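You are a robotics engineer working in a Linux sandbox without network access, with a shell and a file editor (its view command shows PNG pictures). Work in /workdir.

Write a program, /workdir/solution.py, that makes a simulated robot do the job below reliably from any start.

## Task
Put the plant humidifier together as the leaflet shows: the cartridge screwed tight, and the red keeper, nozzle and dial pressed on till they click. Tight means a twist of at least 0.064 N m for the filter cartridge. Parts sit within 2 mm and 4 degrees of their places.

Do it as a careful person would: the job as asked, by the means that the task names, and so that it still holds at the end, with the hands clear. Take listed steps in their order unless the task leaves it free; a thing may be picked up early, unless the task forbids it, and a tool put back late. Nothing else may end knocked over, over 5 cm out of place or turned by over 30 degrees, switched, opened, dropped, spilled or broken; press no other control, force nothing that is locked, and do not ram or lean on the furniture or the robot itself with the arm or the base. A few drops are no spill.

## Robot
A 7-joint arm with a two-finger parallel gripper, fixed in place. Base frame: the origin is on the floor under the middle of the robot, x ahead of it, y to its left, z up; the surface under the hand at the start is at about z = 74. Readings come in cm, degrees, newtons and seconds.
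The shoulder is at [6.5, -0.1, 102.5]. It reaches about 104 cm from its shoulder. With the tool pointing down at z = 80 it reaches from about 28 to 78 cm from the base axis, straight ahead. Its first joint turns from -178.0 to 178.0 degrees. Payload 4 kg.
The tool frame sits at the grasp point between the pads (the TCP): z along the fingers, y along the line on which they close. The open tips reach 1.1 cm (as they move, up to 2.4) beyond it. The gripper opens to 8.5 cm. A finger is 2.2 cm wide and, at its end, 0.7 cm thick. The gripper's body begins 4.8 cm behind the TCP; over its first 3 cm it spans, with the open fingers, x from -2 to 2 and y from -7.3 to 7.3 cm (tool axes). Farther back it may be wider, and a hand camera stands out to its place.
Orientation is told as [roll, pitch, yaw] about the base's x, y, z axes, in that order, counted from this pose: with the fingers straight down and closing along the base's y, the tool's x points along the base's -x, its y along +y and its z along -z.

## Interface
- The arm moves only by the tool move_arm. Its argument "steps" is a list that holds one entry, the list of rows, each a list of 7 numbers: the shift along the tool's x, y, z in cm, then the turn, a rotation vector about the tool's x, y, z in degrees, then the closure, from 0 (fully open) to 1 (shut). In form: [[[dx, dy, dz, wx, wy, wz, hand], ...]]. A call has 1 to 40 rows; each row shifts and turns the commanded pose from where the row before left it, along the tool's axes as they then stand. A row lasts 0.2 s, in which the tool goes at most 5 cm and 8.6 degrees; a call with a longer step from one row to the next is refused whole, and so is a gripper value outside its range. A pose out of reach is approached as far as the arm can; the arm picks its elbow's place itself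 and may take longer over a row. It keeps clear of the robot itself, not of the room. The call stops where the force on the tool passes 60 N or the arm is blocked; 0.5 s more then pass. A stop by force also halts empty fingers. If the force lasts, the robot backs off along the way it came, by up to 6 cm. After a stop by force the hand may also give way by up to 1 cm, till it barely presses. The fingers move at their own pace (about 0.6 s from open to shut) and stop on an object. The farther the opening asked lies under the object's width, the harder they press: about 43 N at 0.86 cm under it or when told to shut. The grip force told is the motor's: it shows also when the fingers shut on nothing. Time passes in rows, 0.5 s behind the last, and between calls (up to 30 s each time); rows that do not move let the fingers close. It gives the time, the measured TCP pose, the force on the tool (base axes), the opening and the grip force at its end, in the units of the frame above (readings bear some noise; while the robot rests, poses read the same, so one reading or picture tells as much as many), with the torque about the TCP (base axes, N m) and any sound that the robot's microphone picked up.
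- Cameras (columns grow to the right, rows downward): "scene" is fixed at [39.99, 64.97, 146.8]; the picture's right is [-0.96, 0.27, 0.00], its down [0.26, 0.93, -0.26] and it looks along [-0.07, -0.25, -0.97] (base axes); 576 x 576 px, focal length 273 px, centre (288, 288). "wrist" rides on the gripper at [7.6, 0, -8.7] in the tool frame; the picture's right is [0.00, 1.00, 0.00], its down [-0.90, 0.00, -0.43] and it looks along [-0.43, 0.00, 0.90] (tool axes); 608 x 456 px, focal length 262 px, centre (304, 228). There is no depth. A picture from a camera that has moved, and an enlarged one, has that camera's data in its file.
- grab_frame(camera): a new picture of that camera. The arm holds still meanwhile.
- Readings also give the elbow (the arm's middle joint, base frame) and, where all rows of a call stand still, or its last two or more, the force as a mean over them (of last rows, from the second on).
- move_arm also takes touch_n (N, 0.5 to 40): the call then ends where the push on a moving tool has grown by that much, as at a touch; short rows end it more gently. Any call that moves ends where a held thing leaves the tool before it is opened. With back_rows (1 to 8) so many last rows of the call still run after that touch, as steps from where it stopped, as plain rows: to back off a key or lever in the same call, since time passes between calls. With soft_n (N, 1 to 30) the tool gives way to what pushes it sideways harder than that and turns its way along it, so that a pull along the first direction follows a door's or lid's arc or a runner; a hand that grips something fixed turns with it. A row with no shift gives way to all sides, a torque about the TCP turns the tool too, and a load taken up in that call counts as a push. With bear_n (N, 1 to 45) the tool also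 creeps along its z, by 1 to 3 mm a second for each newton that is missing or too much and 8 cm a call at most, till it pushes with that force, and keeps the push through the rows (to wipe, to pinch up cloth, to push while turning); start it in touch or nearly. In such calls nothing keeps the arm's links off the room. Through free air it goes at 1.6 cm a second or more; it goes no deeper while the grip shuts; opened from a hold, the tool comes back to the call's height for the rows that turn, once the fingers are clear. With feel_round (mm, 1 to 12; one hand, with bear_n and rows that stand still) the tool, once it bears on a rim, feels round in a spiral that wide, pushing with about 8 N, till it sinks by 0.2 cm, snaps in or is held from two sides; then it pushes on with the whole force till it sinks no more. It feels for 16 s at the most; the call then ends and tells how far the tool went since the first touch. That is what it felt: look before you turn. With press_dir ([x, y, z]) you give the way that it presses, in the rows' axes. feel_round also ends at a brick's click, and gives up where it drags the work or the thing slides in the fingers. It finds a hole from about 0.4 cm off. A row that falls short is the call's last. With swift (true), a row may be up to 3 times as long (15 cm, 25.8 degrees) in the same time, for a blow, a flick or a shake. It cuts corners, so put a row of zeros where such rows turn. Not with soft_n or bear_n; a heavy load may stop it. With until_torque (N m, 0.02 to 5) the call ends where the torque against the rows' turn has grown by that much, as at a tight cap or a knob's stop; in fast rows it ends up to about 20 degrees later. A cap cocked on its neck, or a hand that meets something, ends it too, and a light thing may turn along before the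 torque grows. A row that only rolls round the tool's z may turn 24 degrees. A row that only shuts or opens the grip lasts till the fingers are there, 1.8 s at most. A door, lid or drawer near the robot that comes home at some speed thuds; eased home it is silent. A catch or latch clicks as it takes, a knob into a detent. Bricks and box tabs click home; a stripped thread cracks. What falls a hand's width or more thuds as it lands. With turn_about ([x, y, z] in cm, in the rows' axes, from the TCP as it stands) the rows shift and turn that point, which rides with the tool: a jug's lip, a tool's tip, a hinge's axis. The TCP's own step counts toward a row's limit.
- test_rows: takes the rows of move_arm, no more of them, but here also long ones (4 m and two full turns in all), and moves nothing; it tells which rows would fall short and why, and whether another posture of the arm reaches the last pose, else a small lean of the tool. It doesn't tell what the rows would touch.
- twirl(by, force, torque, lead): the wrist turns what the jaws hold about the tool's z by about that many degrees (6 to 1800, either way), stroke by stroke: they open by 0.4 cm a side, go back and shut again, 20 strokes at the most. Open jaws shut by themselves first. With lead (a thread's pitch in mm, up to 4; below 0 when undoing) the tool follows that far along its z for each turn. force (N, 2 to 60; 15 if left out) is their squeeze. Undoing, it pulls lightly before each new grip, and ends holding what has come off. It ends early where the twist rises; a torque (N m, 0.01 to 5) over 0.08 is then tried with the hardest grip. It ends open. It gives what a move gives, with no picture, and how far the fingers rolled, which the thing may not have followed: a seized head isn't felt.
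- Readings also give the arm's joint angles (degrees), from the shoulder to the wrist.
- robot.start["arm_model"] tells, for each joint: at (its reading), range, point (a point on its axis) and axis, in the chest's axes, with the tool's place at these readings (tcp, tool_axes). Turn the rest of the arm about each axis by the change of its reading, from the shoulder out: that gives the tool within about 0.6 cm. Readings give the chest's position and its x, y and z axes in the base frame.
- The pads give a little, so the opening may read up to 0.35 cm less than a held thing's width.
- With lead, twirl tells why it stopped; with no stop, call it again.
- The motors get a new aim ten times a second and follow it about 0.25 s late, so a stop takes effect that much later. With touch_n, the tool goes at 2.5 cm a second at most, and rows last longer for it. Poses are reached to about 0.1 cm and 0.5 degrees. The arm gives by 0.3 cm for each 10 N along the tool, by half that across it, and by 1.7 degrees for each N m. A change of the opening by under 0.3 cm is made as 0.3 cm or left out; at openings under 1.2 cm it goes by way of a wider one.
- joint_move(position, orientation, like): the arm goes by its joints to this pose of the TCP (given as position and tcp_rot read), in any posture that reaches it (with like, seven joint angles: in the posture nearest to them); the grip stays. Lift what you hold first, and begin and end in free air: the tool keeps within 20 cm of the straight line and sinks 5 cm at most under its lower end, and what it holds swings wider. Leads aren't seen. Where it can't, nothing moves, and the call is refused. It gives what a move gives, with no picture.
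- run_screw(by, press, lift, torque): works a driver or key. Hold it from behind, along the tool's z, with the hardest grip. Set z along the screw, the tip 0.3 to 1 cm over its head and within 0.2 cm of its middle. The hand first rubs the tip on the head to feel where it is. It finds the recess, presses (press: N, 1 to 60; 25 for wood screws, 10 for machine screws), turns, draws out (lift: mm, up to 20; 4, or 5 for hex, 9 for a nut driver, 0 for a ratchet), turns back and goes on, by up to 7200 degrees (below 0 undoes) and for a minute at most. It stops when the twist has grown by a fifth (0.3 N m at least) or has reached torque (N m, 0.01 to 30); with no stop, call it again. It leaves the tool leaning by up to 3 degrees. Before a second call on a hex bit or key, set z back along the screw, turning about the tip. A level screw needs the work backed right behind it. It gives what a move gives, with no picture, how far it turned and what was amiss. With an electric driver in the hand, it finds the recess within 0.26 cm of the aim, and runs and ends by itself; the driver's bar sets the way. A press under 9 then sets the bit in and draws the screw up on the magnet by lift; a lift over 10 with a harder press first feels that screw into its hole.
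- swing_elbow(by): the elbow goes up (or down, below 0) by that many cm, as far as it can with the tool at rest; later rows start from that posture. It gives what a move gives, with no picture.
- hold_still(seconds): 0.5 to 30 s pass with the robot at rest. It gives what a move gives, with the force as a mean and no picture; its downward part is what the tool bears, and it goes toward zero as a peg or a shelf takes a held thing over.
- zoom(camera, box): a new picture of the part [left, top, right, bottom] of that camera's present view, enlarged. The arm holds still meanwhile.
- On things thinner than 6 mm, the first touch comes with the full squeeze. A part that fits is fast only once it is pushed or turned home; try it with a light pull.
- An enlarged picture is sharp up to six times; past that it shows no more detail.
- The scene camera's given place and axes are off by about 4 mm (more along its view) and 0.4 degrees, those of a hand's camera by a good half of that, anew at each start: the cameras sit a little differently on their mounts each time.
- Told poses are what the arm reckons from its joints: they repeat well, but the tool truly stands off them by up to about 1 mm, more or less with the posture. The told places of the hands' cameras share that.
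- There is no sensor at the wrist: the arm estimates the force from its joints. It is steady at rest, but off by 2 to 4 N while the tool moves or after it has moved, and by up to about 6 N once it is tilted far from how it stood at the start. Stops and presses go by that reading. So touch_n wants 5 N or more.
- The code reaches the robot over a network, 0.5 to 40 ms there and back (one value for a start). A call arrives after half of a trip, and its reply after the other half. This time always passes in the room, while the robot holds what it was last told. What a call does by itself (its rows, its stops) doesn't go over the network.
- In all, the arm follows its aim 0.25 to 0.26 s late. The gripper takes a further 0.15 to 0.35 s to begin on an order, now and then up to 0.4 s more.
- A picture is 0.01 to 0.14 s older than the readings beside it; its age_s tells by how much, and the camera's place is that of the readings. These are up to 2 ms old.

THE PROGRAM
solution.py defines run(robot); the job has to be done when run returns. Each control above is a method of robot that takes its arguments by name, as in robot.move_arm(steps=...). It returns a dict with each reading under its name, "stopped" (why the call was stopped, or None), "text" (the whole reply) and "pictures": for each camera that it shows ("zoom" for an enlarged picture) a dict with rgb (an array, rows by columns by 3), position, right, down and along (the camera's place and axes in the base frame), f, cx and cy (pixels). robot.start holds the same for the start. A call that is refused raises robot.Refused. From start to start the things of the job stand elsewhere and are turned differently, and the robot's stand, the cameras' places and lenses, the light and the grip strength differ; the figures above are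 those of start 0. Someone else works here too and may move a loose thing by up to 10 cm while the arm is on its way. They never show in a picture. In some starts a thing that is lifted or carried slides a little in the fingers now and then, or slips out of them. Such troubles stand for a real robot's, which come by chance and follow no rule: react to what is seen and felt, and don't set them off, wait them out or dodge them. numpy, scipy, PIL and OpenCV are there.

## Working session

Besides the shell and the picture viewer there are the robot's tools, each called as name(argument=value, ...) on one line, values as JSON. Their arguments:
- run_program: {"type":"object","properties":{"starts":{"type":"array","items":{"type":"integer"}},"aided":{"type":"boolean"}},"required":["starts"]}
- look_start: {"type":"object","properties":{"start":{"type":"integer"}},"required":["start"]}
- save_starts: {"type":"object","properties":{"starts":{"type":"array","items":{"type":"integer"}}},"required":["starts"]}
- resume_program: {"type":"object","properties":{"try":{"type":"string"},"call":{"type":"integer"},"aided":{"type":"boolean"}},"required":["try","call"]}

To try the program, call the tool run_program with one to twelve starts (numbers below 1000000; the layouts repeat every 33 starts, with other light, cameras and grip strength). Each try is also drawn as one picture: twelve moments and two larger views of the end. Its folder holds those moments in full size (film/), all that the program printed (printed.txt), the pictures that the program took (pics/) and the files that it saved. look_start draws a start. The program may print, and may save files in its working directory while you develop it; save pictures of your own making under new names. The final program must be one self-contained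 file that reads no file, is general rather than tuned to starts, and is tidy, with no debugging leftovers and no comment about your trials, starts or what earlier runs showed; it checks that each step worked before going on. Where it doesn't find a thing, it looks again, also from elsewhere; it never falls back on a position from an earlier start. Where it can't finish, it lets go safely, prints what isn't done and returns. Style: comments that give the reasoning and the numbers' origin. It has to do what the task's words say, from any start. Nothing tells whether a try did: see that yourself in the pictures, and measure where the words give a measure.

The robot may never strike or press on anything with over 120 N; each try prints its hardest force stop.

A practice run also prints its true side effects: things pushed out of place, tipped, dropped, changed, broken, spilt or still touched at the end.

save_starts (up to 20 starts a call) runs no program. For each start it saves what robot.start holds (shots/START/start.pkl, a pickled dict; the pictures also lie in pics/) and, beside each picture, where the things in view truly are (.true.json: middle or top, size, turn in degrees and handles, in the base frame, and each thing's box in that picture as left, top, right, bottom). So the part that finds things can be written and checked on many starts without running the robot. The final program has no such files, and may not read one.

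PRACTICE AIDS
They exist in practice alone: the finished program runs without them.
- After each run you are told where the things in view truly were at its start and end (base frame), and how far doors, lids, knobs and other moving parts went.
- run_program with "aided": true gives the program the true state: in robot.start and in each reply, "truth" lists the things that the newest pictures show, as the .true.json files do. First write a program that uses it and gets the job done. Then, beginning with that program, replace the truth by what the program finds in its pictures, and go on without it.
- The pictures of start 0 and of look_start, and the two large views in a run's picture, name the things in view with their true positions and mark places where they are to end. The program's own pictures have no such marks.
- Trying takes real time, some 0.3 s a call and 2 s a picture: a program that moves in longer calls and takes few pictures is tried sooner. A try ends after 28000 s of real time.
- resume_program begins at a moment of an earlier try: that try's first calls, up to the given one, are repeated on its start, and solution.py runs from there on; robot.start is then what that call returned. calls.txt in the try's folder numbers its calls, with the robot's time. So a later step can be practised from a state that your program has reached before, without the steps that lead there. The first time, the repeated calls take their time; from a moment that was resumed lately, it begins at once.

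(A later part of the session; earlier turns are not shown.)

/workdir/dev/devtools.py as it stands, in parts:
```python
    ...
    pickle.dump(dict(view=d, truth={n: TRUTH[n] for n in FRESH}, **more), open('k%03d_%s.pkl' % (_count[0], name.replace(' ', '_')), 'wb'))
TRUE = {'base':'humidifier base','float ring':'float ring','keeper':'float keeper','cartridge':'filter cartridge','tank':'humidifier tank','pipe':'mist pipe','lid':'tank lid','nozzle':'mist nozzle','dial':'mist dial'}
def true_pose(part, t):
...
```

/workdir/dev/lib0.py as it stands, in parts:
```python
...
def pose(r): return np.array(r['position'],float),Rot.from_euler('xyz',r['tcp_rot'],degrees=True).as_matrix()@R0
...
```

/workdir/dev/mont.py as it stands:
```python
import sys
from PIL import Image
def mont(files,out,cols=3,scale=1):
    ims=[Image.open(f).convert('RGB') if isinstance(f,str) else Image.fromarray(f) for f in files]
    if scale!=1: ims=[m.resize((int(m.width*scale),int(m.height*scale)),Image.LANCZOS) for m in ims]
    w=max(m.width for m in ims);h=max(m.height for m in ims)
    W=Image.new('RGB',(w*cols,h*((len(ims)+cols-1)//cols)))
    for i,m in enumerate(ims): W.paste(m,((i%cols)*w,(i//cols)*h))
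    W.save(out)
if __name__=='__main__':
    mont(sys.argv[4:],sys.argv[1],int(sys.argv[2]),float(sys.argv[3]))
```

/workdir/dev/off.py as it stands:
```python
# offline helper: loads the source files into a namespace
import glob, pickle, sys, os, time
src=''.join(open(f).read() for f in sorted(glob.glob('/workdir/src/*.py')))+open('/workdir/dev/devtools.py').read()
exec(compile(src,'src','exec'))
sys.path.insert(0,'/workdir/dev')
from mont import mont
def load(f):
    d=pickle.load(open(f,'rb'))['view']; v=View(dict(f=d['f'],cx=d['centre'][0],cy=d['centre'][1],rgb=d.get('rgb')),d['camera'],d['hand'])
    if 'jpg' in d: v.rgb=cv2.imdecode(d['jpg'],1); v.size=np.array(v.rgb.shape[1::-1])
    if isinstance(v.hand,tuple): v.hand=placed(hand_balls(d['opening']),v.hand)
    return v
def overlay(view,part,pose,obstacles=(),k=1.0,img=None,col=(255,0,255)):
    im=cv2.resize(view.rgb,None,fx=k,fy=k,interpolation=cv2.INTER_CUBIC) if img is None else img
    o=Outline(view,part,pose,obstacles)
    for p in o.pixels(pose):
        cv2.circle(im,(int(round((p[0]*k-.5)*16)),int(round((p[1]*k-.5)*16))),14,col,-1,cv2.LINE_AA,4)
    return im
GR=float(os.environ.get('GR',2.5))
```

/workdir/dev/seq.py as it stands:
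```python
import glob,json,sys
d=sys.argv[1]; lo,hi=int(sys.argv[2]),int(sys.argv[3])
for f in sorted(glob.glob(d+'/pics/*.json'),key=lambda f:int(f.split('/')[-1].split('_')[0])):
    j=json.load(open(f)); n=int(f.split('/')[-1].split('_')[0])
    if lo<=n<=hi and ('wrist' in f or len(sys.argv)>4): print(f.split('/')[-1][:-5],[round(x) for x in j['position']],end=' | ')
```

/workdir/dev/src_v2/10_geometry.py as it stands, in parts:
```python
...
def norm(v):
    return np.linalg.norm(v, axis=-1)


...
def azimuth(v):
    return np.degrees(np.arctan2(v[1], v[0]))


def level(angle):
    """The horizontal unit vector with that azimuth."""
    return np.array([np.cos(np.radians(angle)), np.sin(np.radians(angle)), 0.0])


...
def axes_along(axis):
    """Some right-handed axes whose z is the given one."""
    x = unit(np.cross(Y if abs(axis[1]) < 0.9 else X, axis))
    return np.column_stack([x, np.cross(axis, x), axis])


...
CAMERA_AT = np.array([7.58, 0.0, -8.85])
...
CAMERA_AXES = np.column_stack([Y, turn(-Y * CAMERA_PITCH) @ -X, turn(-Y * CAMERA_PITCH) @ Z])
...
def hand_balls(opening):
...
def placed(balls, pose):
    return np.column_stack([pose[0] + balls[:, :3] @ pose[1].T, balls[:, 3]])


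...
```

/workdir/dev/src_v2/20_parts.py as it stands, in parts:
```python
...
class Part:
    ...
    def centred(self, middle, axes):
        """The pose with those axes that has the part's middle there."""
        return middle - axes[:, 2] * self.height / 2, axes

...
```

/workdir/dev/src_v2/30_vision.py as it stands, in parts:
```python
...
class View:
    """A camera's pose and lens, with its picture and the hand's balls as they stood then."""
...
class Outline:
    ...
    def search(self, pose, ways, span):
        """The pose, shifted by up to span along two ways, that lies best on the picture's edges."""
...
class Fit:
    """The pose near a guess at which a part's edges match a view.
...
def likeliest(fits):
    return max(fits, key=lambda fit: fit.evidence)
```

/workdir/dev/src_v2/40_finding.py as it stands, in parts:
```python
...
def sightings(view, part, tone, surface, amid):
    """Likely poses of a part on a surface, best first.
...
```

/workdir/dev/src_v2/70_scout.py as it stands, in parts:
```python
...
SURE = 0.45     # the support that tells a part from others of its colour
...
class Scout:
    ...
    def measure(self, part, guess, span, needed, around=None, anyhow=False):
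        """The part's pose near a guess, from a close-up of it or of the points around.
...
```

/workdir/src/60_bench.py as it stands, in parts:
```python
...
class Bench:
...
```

```bash
cd /workdir && cat > dev/t_drops.py <<'E'
exec(open('/workdir/dev/off.py').read())
rows=[]
for d in sorted(glob.glob('/workdir/runs/0*')):
    if not os.path.exists(d+'/log.txt'): continue
    L=open(d+'/log.txt').read().split('\n')
    for i,l in enumerate(L):
        m=re.search(r'DROP (.*) foot at \[(.*)\]',l)
        if not m: continue
        nm=m.group(1); at=np.array(m.group(2).split(),float); end=None
        for l2 in L[i+1:i+200]:
            m2=re.search(r'measure #(\d+) '+nm+' sup',l2)
            if m2 and 'REJECT' not in l2:
                f=glob.glob(d+'/k%03d_*.pkl'%int(m2.group(1)))[0]; k=pickle.load(open(f,'rb'))
                if TRUE[nm] in k['truth']: end=k['truth'][TRUE[nm]]; break
        rows.append((nm,at[2]-74,norm((np.array(end['centre'])-at)[:2]) if end else 99,end and end['tilt']))
for nm in sorted(set(r[0] for r in rows)):
    print(nm,' '.join('%.0f:%.0f%s'%(r[1],r[2],'L' if r[3] and r[3]>45 else '') for r in sorted(r for r in rows if r[0]==nm)))
E
python3 dev/t_drops.py
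```

```text
dial 4:0 5:11L 6:5L 6:4L 7:4L 8:99 8:3L 8:8L 10:2
float ring 5:0 5:0L 6:0 7:8 7:0 7:8 7:0 7:3L 9:0 12:99
keeper 3:0 4:0 4:3L 4:1 5:1 5:11L 5:5L 6:2L 7:10L 7:3L 7:2L 7:0 7:0 7:0 10:1L
lid 4:0 14:0
nozzle 3:1 3:1 3:2 3:3 3:1 3:2 4:1 4:3 4:2 10:2
pipe 3:16L 4:0 6:0 10:0 11:0 17:0 17:14L 17:13L 18:9L
```

```bash
cd /workdir && python3 - <<'E'
import glob,re,collections
import numpy as np
fp=collections.defaultdict(list); tp=collections.defaultdict(list)
for f in sorted(glob.glob('runs/0[23][0-9]_*/log.txt')):
    if int(f[5:8])<24: continue
    for l in open(f):
        m=re.search(r'measure #(\d+) (.*?) sup ([\d.]+) fill ([\d.]+)/([\d.]+)',l)
        if not m: continue
        e=re.search(r'ERR \[(.*?)\]',l); err=np.linalg.norm(np.array(e.group(1).split(),float)[:2]) if e else 99
        if err>4 and float(m.group(3))>.36: fp[m.group(2)].append('%s#%s:%s/%s%s'%(f[5:-8].replace('_start','s'),m.group(1),m.group(3),m.group(4),'R' if 'REJECT' in l else '!!' if e else '?'))
        elif err<1.5: tp[m.group(2)].append(float(m.group(3)))
for k in tp: print(k,'true pct',np.percentile(tp[k],[0,1,5,25,50]).round(2),'false',len(fp[k]),' '.join(fp[k][:14]))
E
```

```text
base true pct [0.36 0.52 0.7  0.77 0.81] false 0 
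float ring true pct [0.68 0.77 0.82 0.88 0.9 ] false 0 
keeper true pct [0.59 0.73 0.81 0.86 0.88] false 0 
cartridge true pct [0.43 0.6  0.68 0.76 0.8 ] false 0 
tank true pct [0.43 0.67 0.72 0.76 0.79] false 0 
pipe true pct [0.08 0.29 0.36 0.78 0.85] false 43 025s13#105:0.37/0.67R 025s13#117:0.37/0.69R 025s13#129:0.38/0.69R 025s13#141:0.37/0.68R 025s13#165:0.37/0.68R 025s13#188:0.39/0.69R 025s13#212:0.37/0.68R 025s13#224:0.37/0.69R 026s0#170:0.54/0.60!! 026s0#179:0.39/0.47R 026s0#195:0.43/0.69R 026s0#198:0.37/0.39R 026s0#200:0.39/0.30R 026s0#207:0.39/0.49R
lid true pct [0.7  0.75 0.82 0.86 0.88] false 0 
nozzle true pct [0.45 0.55 0.61 0.67 0.71] false 8 024s4#11:0.39/0.97R 024s4#15:0.39/0.93R 031s45#8:0.40/0.95R 031s45#9:0.37/0.94R 031s45#14:0.40/0.85R 031s45#16:0.43/0.86R 032s4#11:0.40/0.97R 032s4#15:0.39/0.93R
dial true pct [0.47 0.56 0.63 0.77 0.81] false 0 
```

```bash
cd /workdir && cat > dev/t_pipe.py <<'E'
exec(open('/workdir/dev/off.py').read())
import collections
rows=collections.defaultdict(list); files=[]
for f in sorted(glob.glob('/workdir/runs/0*/k*_measure_pipe.pkl')):
    if int(f.split('/')[3][:3])<26: continue
    k=pickle.load(open(f,'rb')); t=k['truth'].get('mist pipe')
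    if not t: continue
    c=np.array(t['centre']); mid=k['pose'][0]+k['pose'][1][:,2]*7.5
    kind='seated' if c[2]>83 else 'stand' if c[2]>80 else 'lying'
    if norm((mid-c)[:2])>3 or abs(mid[2]-c[2])>1: kind+=' WRONG'
    rows[kind].append((round(k['support'],2),int(norm(k['view']['camera'][0]-c)),f.split('/')[3].replace('_start','s')+'#'+f.split('/')[4][1:4],int(k.get('anyhow',0))))
for kind,r in rows.items():
    r.sort(); print(kind,len(r),np.percentile([x[0] for x in r],[0,5,25,50,100]),' '.join('%s@%s:%s%s'%(x[0],x[1],x[2],'A'*x[3]) for x in (r[::-1] if 'WRONG' in kind else r)[:14]))
E
python3 dev/t_pipe.py
```

```text
stand 324 [0.6  0.72 0.82 0.87 0.97] 0.6@22:032s1#167 0.6@22:032s1#185 0.62@22:033s1#174 0.63@45:027s0#020 0.64@21:026s13#137 0.64@45:026s0#020 0.65@22:033s22#195 0.65@33:026s0#146 0.66@34:031s48#006 0.66@48:028s0#006 0.67@48:026s0#006 0.68@32:028s0#093 0.69@48:027s0#006 0.7@22:031s55#112
lying 129 [0.06 0.15 0.31 0.38 0.92] 0.06@41:026s0#266A 0.07@41:026s0#214A 0.08@38:026s0#473A 0.09@44:026s0#257A 0.11@38:026s0#248A 0.11@41:026s0#159A 0.13@43:026s0#455A 0.19@38:026s0#249A 0.21@44:026s0#210A 0.21@45:026s0#446A 0.23@45:026s0#359A 0.25@38:026s0#302A 0.25@38:026s0#402A 0.26@38:026s0#364A
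lying WRONG 156 [0.04 0.08 0.12 0.21 0.56] 0.56@121:027s2#255A 0.55@121:027s2#275A 0.54@124:027s2#223A 0.54@40:026s0#170A 0.53@122:027s2#164A 0.51@131:027s2#299A 0.46@113:027s2#301A 0.45@123:027s2#244A 0.45@50:026s0#362A 0.43@50:026s0#195A 0.42@125:027s2#184A 0.41@52:026s0#508A 0.4@49:026s0#242A 0.39@121:027s2#195A
seated 116 [0.49 0.64 0.75 0.82 0.94] 0.49@20:026s13#231 0.59@20:026s13#357 0.6@20:026s13#170 0.6@20:026s13#315 0.63@20:026s13#369 0.64@20:026s13#192 0.64@20:026s13#228 0.64@20:026s13#351 0.65@20:026s13#249 0.65@20:026s13#279 0.65@20:026s13#354 0.66@20:026s13#189 0.66@20:026s13#318 0.68@20:026s13#225
stand WRONG 8 [0.25 0.27 0.38 0.41 0.46] 0.46@42:032s1#172A 0.43@42:032s1#180A 0.43@42:032s1#179A 0.42@42:032s1#171A 0.4@49:031s55#007 0.4@37:032s15#134A 0.32@36:032s12#145A 0.25@34:032s1#174
```

```bash
cd /workdir && sed -i 's/<26: continue/<28: continue/' dev/t_pipe.py && python3 dev/t_pipe.py | grep lying; python3 dev/seq.py runs/034_start24 375 450 all; P=runs/034_start24/pics; ls $P/38[0-9]_zoom.png $P/39[0-9]_zoom.png $P/4[0-4][0-9]_zoom.png | tr '\n' ' ' | sed 's#runs/034_start24/pics/##g'
```

```text
lying 5 [0.83 0.83 0.84 0.85 0.92] 0.83@17:032s7#176 0.84@29:032s7#162A 0.85@46:032s7#160A 0.88@14:032s7#165 0.92@42:032s7#170
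375_wrist [40, 39, 114] | 376_zoom [40, 39, 114] | 377_zoom [40, 39, 114] | 378_zoom [40, 39, 114] | 379_zoom [40, 39, 114] | 383_wrist [54, 38, 114] | 386_zoom [54, 38, 99] | 392_wrist [47, 46, 114] | 393_zoom [47, 46, 114] | 394_zoom [47, 46, 114] | 395_zoom [47, 46, 114] | 396_zoom [47, 46, 114] | 401_wrist [54, 39, 114] | 404_zoom [54, 39, 99] | 412_wrist [47, 46, 114] | 413_zoom [47, 46, 114] | 414_zoom [47, 46, 114] | 415_zoom [47, 46, 114] | 420_wrist [54, 38, 114] | 423_zoom [54, 39, 99] | 427_wrist [47, 46, 114] | 428_zoom [47, 46, 114] | 429_zoom [47, 46, 114] | 430_zoom [47, 46, 114] | 435_wrist [54, 39, 114] | 438_zoom [54, 39, 99] | 444_wrist [67, 47, 99] | 447_wrist [67, 47, 92] | 448_zoom [67, 47, 92] | 386_zoom.png 393_zoom.png 394_zoom.png 395_zoom.png 396_zoom.png 404_zoom.png 413_zoom.png 414_zoom.png 415_zoom.png 423_zoom.png 428_zoom.png 429_zoom.png 430_zoom.png 438_zoom.png 448_zoom.png 
```

```bash
cd /workdir && P=runs/034_start24/pics; python3 dev/mont.py v/a.png 3 0.8 $P/379_zoom.png $P/386_zoom.png $P/396_zoom.png $P/438_zoom.png $P/448_zoom.png $P/423_zoom.png; cat $P/386_zoom.json $P/379_zoom.json; python3 dev/seq.py runs/034_start28 300 900
```

```text
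{"position": [53.94, 38.5, 99.06], "right": [0.1323, -0.9912, 0.0055], "down": [-0.9881, -0.1323, -0.0781], "along": [0.0782, 0.0049, -0.9969], "f": 685.9, "cx": 497.9, "cy": 579.2, "age_s": 0.042}{"position": [40.12, 39.41, 114.03], "right": [0.7551, -0.6556, 0.0033], "down": [-0.6532, -0.7527, -0.0815], "along": [0.0558, 0.0593, -0.9967], "f": 1007.1, "cx": -80.8, "cy": 739.8, "age_s": 0.055}344_wrist [51, 26, 114] | 356_wrist [39, 54, 111] | 359_wrist [39, 54, 97] | 405_wrist [65, 20, 114] | 414_wrist [57, 36, 114] | 417_wrist [32, 33, 114] | 423_wrist [79, 44, 114] | 427_wrist [79, 44, 104] | 441_wrist [56, 36, 114] | 448_wrist [39, 40, 114] | 455_wrist [49, 46, 110] | 465_wrist [71, 43, 103] | 469_wrist [71, 43, 93] | 480_wrist [27, 53, 90] | 485_wrist [71, 43, 103] | 502_wrist [68, 7, 114] | 514_wrist [60, 44, 114] | 522_wrist [82, 41, 99] | 525_wrist [82, 41, 93] | 537_wrist [25, 51, 89] | 556_wrist [32, 45, 114] | 566_wrist [42, 47, 111] | 570_wrist [42, 47, 101] | 612_wrist [65, 18, 114] | 620_wrist [33, 33, 114] | 626_wrist [72, 31, 111] | 629_wrist [73, 31, 90] | 664_wrist [56, 37, 114] | 672_wrist [67, 42, 112] | 675_wrist [69, 44, 90] | 716_wrist [31, 46, 114] | 724_wrist [62, 18, 109] | 727_wrist [62, 19, 88] | 731_wrist [42, 38, 114] | 736_wrist [57, 29, 110] | 742_wrist [70, 24, 88] | 753_wrist [52, 51, 100] | 788_wrist [52, 42, 114] | 791_wrist [23, 50, 114] | 
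```

View /workdir/v/a.png

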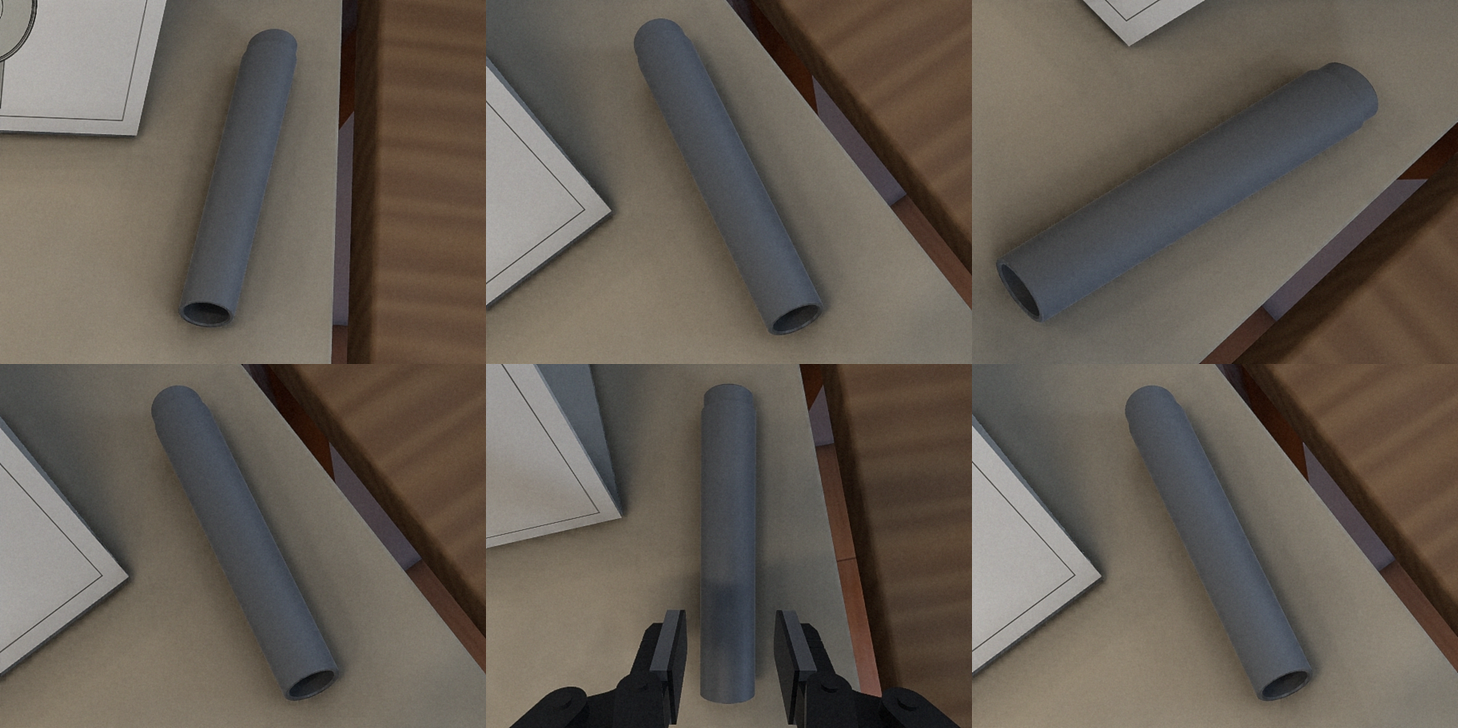

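```bash
cd /workdir && cat > dev/t_lying.py <<'E'
exec(open('/workdir/dev/off.py').read())
import json
from PIL import Image
def say(*a): pass
def pic(f, width=4.4):
    d=json.load(open(f[:-3]+'json')); d['rgb']=np.array(Image.open(f).convert('RGB'))
    cam=np.array(d['position']),np.column_stack([d['right'],d['down'],d['along']])
    axes=cam[1]@CAMERA_AXES.T; pose=cam[0]-axes@CAMERA_AT,axes
    return View(d,cam,placed(hand_balls(width),pose))
class Fake(Scout):
    def __init__(self): self.bench=Bench(); self.kit=self.bench.kit; self.base=self.bench.base; self.held=None; self.calibrated=True; self.arm=self
    def close_up(self,*a): return self.view
def log_fit(what,view,part,guess,fit,share,*a,**k): print('   sup %.2f ev %.0f'%(fit.support,fit.evidence),fit.pose[0]+fit.pose[1][:,2]*part.height/2,'az %.1f z %.1f'%(azimuth(fit.pose[1][:,2]),fit.pose[1][2,2]),np.array(share))
if __name__=='__main__':
    P='/workdir/runs/034_start24/pics/'
    s=Fake(); p=s.kit['pipe']; p.tumbled=True
    w=pic(P+'375_wrist.png'); s.tone=np.array([.08,-.14,5.08])
    g=sightings(w,p,s.tone,74.,'table'); print([(x[0]+x[1][:,2]*7.5,azimuth(x[1][:,2])) for x in g])
    g=g[0]
    for n in (379,386,396,404,415,423,430,438):
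        s.view=pic(P+'%d_zoom.png'%n); t=time.time(); print(n,end=''); r=s.measure(p,g,1.6 if n in(379,396,415,430) else 1.0,SURE,anyhow=True)
        g=r or g
E
python3 dev/t_lying.py
```

```text
[(array([67.52, 47.18, 75.38]), np.float64(29.999999999999996)), (array([28.59, 92.05, 75.38]), np.float64(-135.0)), (array([44.02, 50.63, 81.5 ]), np.float64(0.0)), (array([36.53, 38.85, 81.5 ]), np.float64(0.0)), (array([71.19, 49.29, 75.38]), np.float64(29.999999999999996))]
379   sup 0.61 ev 112 [67.35 47.31 75.38] az 34.1 z 0.0 [0.86 0.  ]
386   sup 0.47 ev 16 [67.67 47.39 75.38] az -146.5 z 0.0 [0.82 0.  ]
396   sup 0.44 ev -11 [67.78 47.77 75.38] az -145.9 z 0.0 [0.82 0.  ]
404   sup 0.25 ev -88 [68.26 47.65 81.5 ] az 0.0 z 1.0 [0.51 0.08]
415   sup 0.52 ev 42 [67.9  47.85 75.38] az 34.2 z 0.0 [0.85 0.  ]
423   sup 0.44 ev -10 [67.66 47.41 75.38] az -146.6 z 0.0 [0.82 0.  ]
430   sup 0.25 ev -146 [66.98 48.86 75.38] az 21.8 z 0.0 [0.42 0.49]
438   sup 0.25 ev -94 [67.32 47.14 81.5 ] az 0.0 z 1.0 [0.51 0.16]
```

```bash
cd /workdir && cat > dev/t_lying2.py <<'E'
exec(open('/workdir/dev/t_lying.py').read().split("if __name__")[0])
P='/workdir/runs/034_start24/pics/'
s=Fake(); p=s.kit['pipe']; ims=[]
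for n in (386,396,448):
    v=pic(P+'%d_zoom.png'%n)
    for az in (34,214):
        fits=[Fit(v,p,p.centred(np.array([67.6,47.4,75.38+dz]),axes_along(level(az))),[X,Y],[5*Z],0.6) for dz in (-.6,-.3,0,.3,.6)]
        print(n,az,' '.join('%.2f/%.0f'%(f.support,f.evidence) for f in fits))
        ims.append(overlay(v,p,likeliest(fits).pose,k=1.3))
mont(ims[:4],'/workdir/v/a.png',2)
E
python3 dev/t_lying2.py
```

```text
386 34 0.74/205 0.60/105 0.52/40 0.44/-18 0.38/-62
386 214 0.60/123 0.57/97 0.43/-16 0.46/6 0.37/-60
396 34 0.65/146 0.58/89 0.53/51 0.49/17 0.41/-40
396 214 0.49/33 0.46/7 0.44/-6 0.37/-68 0.34/-90
448 34 0.82/232 0.68/137 0.45/-25 0.43/-39 0.48/-1
448 214 0.67/131 0.61/90 0.44/-27 0.44/-30 0.43/-34
```

View /workdir/v/a.png

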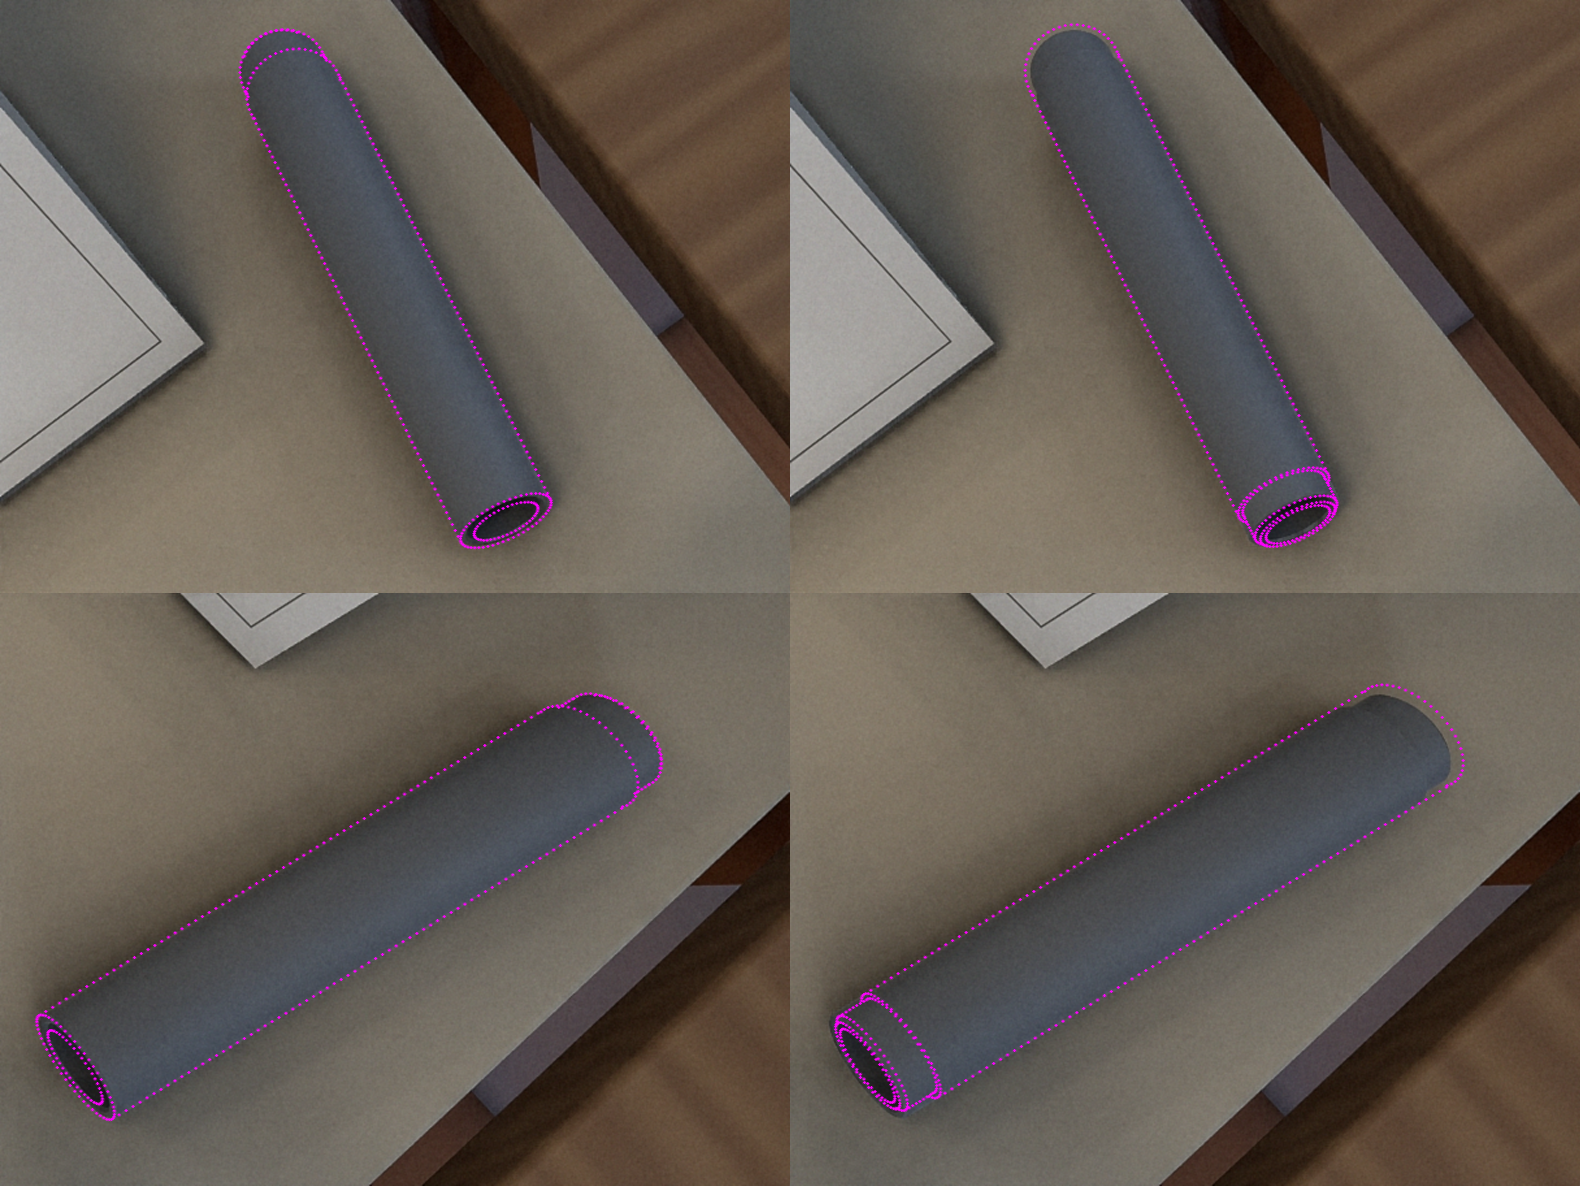

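```bash
cd /workdir && P=runs/034_start28/pics; python3 dev/mont.py v/a.png 3 0.8 $P/448_wrist.png $P/469_wrist.png $P/480_wrist.png $P/485_wrist.png $P/537_wrist.png $P/556_wrist.png; cat $P/480_wrist.json $P/537_wrist.json; python3 - <<'E'
import glob
n=len([f for f in glob.glob('/workdir/runs/034_start28/pics/*.png') if 0<int(f.split('/')[-1].split('_')[0])<=480])
c=0
L=open('/workdir/runs/034_start28/calls.txt').read().split('\n')
for i,l in enumerate(L):
    if 'zoom' in l or 'grab' in l:
        c+=1
        if c==n: print(L[i-6:i+8]); break
E
```

```text
{"position": [27.17, 53.19, 90.49], "right": [0.7608, 0.649, -0.0007], "down": [0.1073, -0.1248, 0.9864], "along": [0.64, -0.7506, -0.1646], "f": 261.7, "cx": 304.0, "cy": 228.0, "age_s": 0.071}{"position": [24.61, 51.01, 89.06], "right": [0.5614, 0.8275, -0.0056], "down": [0.1419, -0.0898, 0.9858], "along": [0.8152, -0.5543, -0.1679], "f": 261.7, "cx": 304.0, "cy": 228.0, "age_s": 0.071}['427 755.3 s hold_still', '428 756.5 s move_arm', '429 757.7 s hold_still', '430 766.4 s move_arm', '431 767.5 s move_arm', '432 768.7 s hold_still', '433 768.7 s grab_frame', '434 771.0 s move_arm', '435 772.3 s hold_still', '436 778.8 s move_arm', '437 780.0 s hold_still', '438 780.1 s grab_frame', '439 785.8 s move_arm', '440 787.0 s hold_still']
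```

View /workdir/v/a.png

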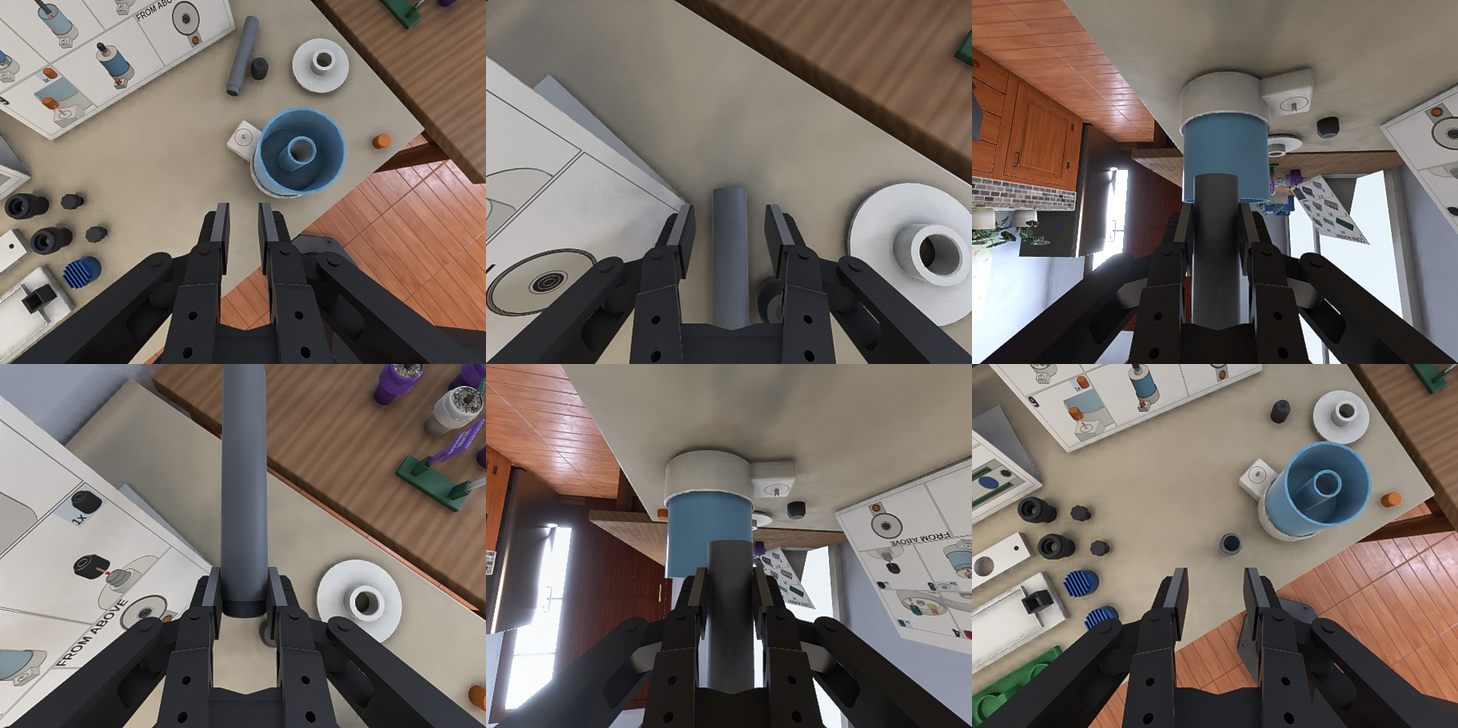

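```bash
cd /workdir && python3 - <<'E'
import glob,re
import numpy as np
out=[];n=0
for f in sorted(glob.glob('runs/0[23][0-9]_*/log.txt')):
    for l in open(f):
        m=re.search(r'grip #(\d+) (.*?) sup ([\d.]+) fill None moved \[(.*?)\] turn ([\d.]+)',l)
        if not m: continue
        n+=1; mv=np.array(m.group(4).split(),float)
        if abs(mv[2])>.3 or float(m.group(5))>4 or 'REJECT' in l: out.append('%s %s %s dz %.1f t%s%s'%(f[5:-8].replace('_start','s'),m.group(2)[:4],m.group(3),mv[2],m.group(5),' R' if 'REJ' in l else ''))
print(n,len(out),' | '.join(out))
E
```

```text
1027 1 020s1 cart 0.70 dz 0.3 t11.9
```

```bash
cd /workdir && python3 - <<'E'
import glob,re
import numpy as np
out=[];n=0
for f in sorted(glob.glob('runs/0[123][0-9]_*/log.txt')):
    for l in open(f):
        m=re.search(r'grip #(\d+) (.*?) sup ([\d.]+) fill None moved \[(.*?)\] turn ([\d.]+)(.*)',l)
        if not m: continue
        n+=1; mv=np.array(m.group(4).split(),float)
        e=re.search(r'ERR \[(.*?)\]',l); e=np.array(e.group(1).split(),float) if e else np.zeros(3)
        if abs(mv[2])>.22 or float(m.group(5))>3 or 'REJECT' in l or abs(e[2])>.35: out.append('%s %s %s dz %.1f e %.1f t%s%s'%(f[5:-8].replace('_start','s'),m.group(2)[:4],m.group(3),mv[2],e[2],m.group(5),' R' if 'REJ' in l else ''))
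print(n,len(out),' | '.join(out[-40:]))
E
for f in runs/0[23]*/log.txt; do if ! grep -q DROP $f; then grep -H -B3 "TROUBLE.*slipped" $f | grep -v measure | cut -c6-120 | sed 's/log.txt//' | grep -v "^$" | tail -12; fi; done | grep -v "across" | head -60
```

```text
1160 16 018s0 cart 0.40 dz 0.3 e 0.4 t0.5 | 018s0 cart 0.40 dz -0.3 e 0.1 t0.2 | 018s2 tank 0.58 dz -0.1 e 0.6 t0.1 | 018s2 tank 0.57 dz -0.0 e 0.6 t0.0 | 018s2 tank 0.57 dz -0.1 e 0.4 t0.6 | 020s1 cart 0.70 dz 0.3 e -0.1 t11.9 | 020s1 nozz 0.67 dz 0.0 e -0.1 t3.9 | 020s2 dial 0.81 dz 0.1 e -0.0 t3.6 | 024s4 lid 0.85 dz -0.3 e 0.1 t0.7 | 024s4 nozz 0.59 dz -0.2 e -0.3 t1.9 | 026s13 nozz 0.67 dz 0.0 e 0.4 t0.1 | 026s13 nozz 0.69 dz 0.0 e 0.4 t0.1 | 028s0 dial 0.75 dz 0.1 e 0.1 t3.8 | 030s23 tank 0.72 dz -0.3 e -0.1 t0.3 | 031s55 keep 0.90 dz -0.2 e -0.3 t0.3 | 033s1 dial 0.61 dz 0.0 e -0.5 t0.6
020_start1/-  78   took base 2.16 41.80 miss [ 0.02 -0.02 -0.06]
020_start1/:  80 TROUBLE the base slipped out of the fingers
020_start2/-  64   took float ring 2.20 30.00 miss [ 0.01 -0.02  0.06]
020_start2/-  64   peek 2 0 0
020_start2/:  66 TROUBLE the float ring slipped out of the fingers
023_start4/-  91   took float ring 2.16 33.00 miss [ 0.03  0.03 -0.08]
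023_start4/-  91   peek 2 0 0
023_start4/:  93 TROUBLE the float ring slipped out of the fingers
023_start4/- 239   took cartridge 2.56 35.20 miss [-0.02  0.01  0.02]
023_start4/: 241 TROUBLE the cartridge slipped out of the fingers
023_start4/- 374   took tank 3.49 36.30 miss [ 0.04 -0.02 -0.05]
023_start4/- 374   peek 8 0 0
023_start4/: 376 TROUBLE the tank slipped out of the fingers
024_start10/- 299   took tank 3.52 52.20 miss [-0.03 -0.05  0.03]
024_start10/- 299   peek 8 0 0
024_start10/: 301 TROUBLE the tank slipped out of the fingers
024_start10/- 566   took dial 2.60 47.30 miss [ 0.03 -0.02  0.03]
024_start10/- 566   peek 0 0 2
024_start10/: 568 TROUBLE the dial slipped out of the fingers
024_start12/-  78   took base 2.16 32.10 miss [ 0.03 -0.05 -0.01]
024_start12/:  80 TROUBLE the base slipped out of the fingers
025_start18/- 288   took cartridge 2.56 36.80 miss [ 0.07  0.02 -0.08]
025_start18/- 288   peek 2 0 2
025_start18/: 290 TROUBLE the cartridge slipped out of the fingers
030_start23/- 322   took base 2.16 24.00 miss [ 0.03 -0.   -0.02]
030_start23/: 324 TROUBLE the base slipped out of the fingers 
030_start23/- 412   took tank 3.48 22.10 miss [-0.05 -0.02 -0.03]
030_start23/- 412   peek 8 45 0
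030_start23/: 414 TROUBLE the tank slipped out of the fingers 
031_start42/- 219   took cartridge 2.60 24.70 miss [-0.01  0.05 -0.01]
031_start42/: 221 TROUBLE the cartridge slipped out of the fingers 
```

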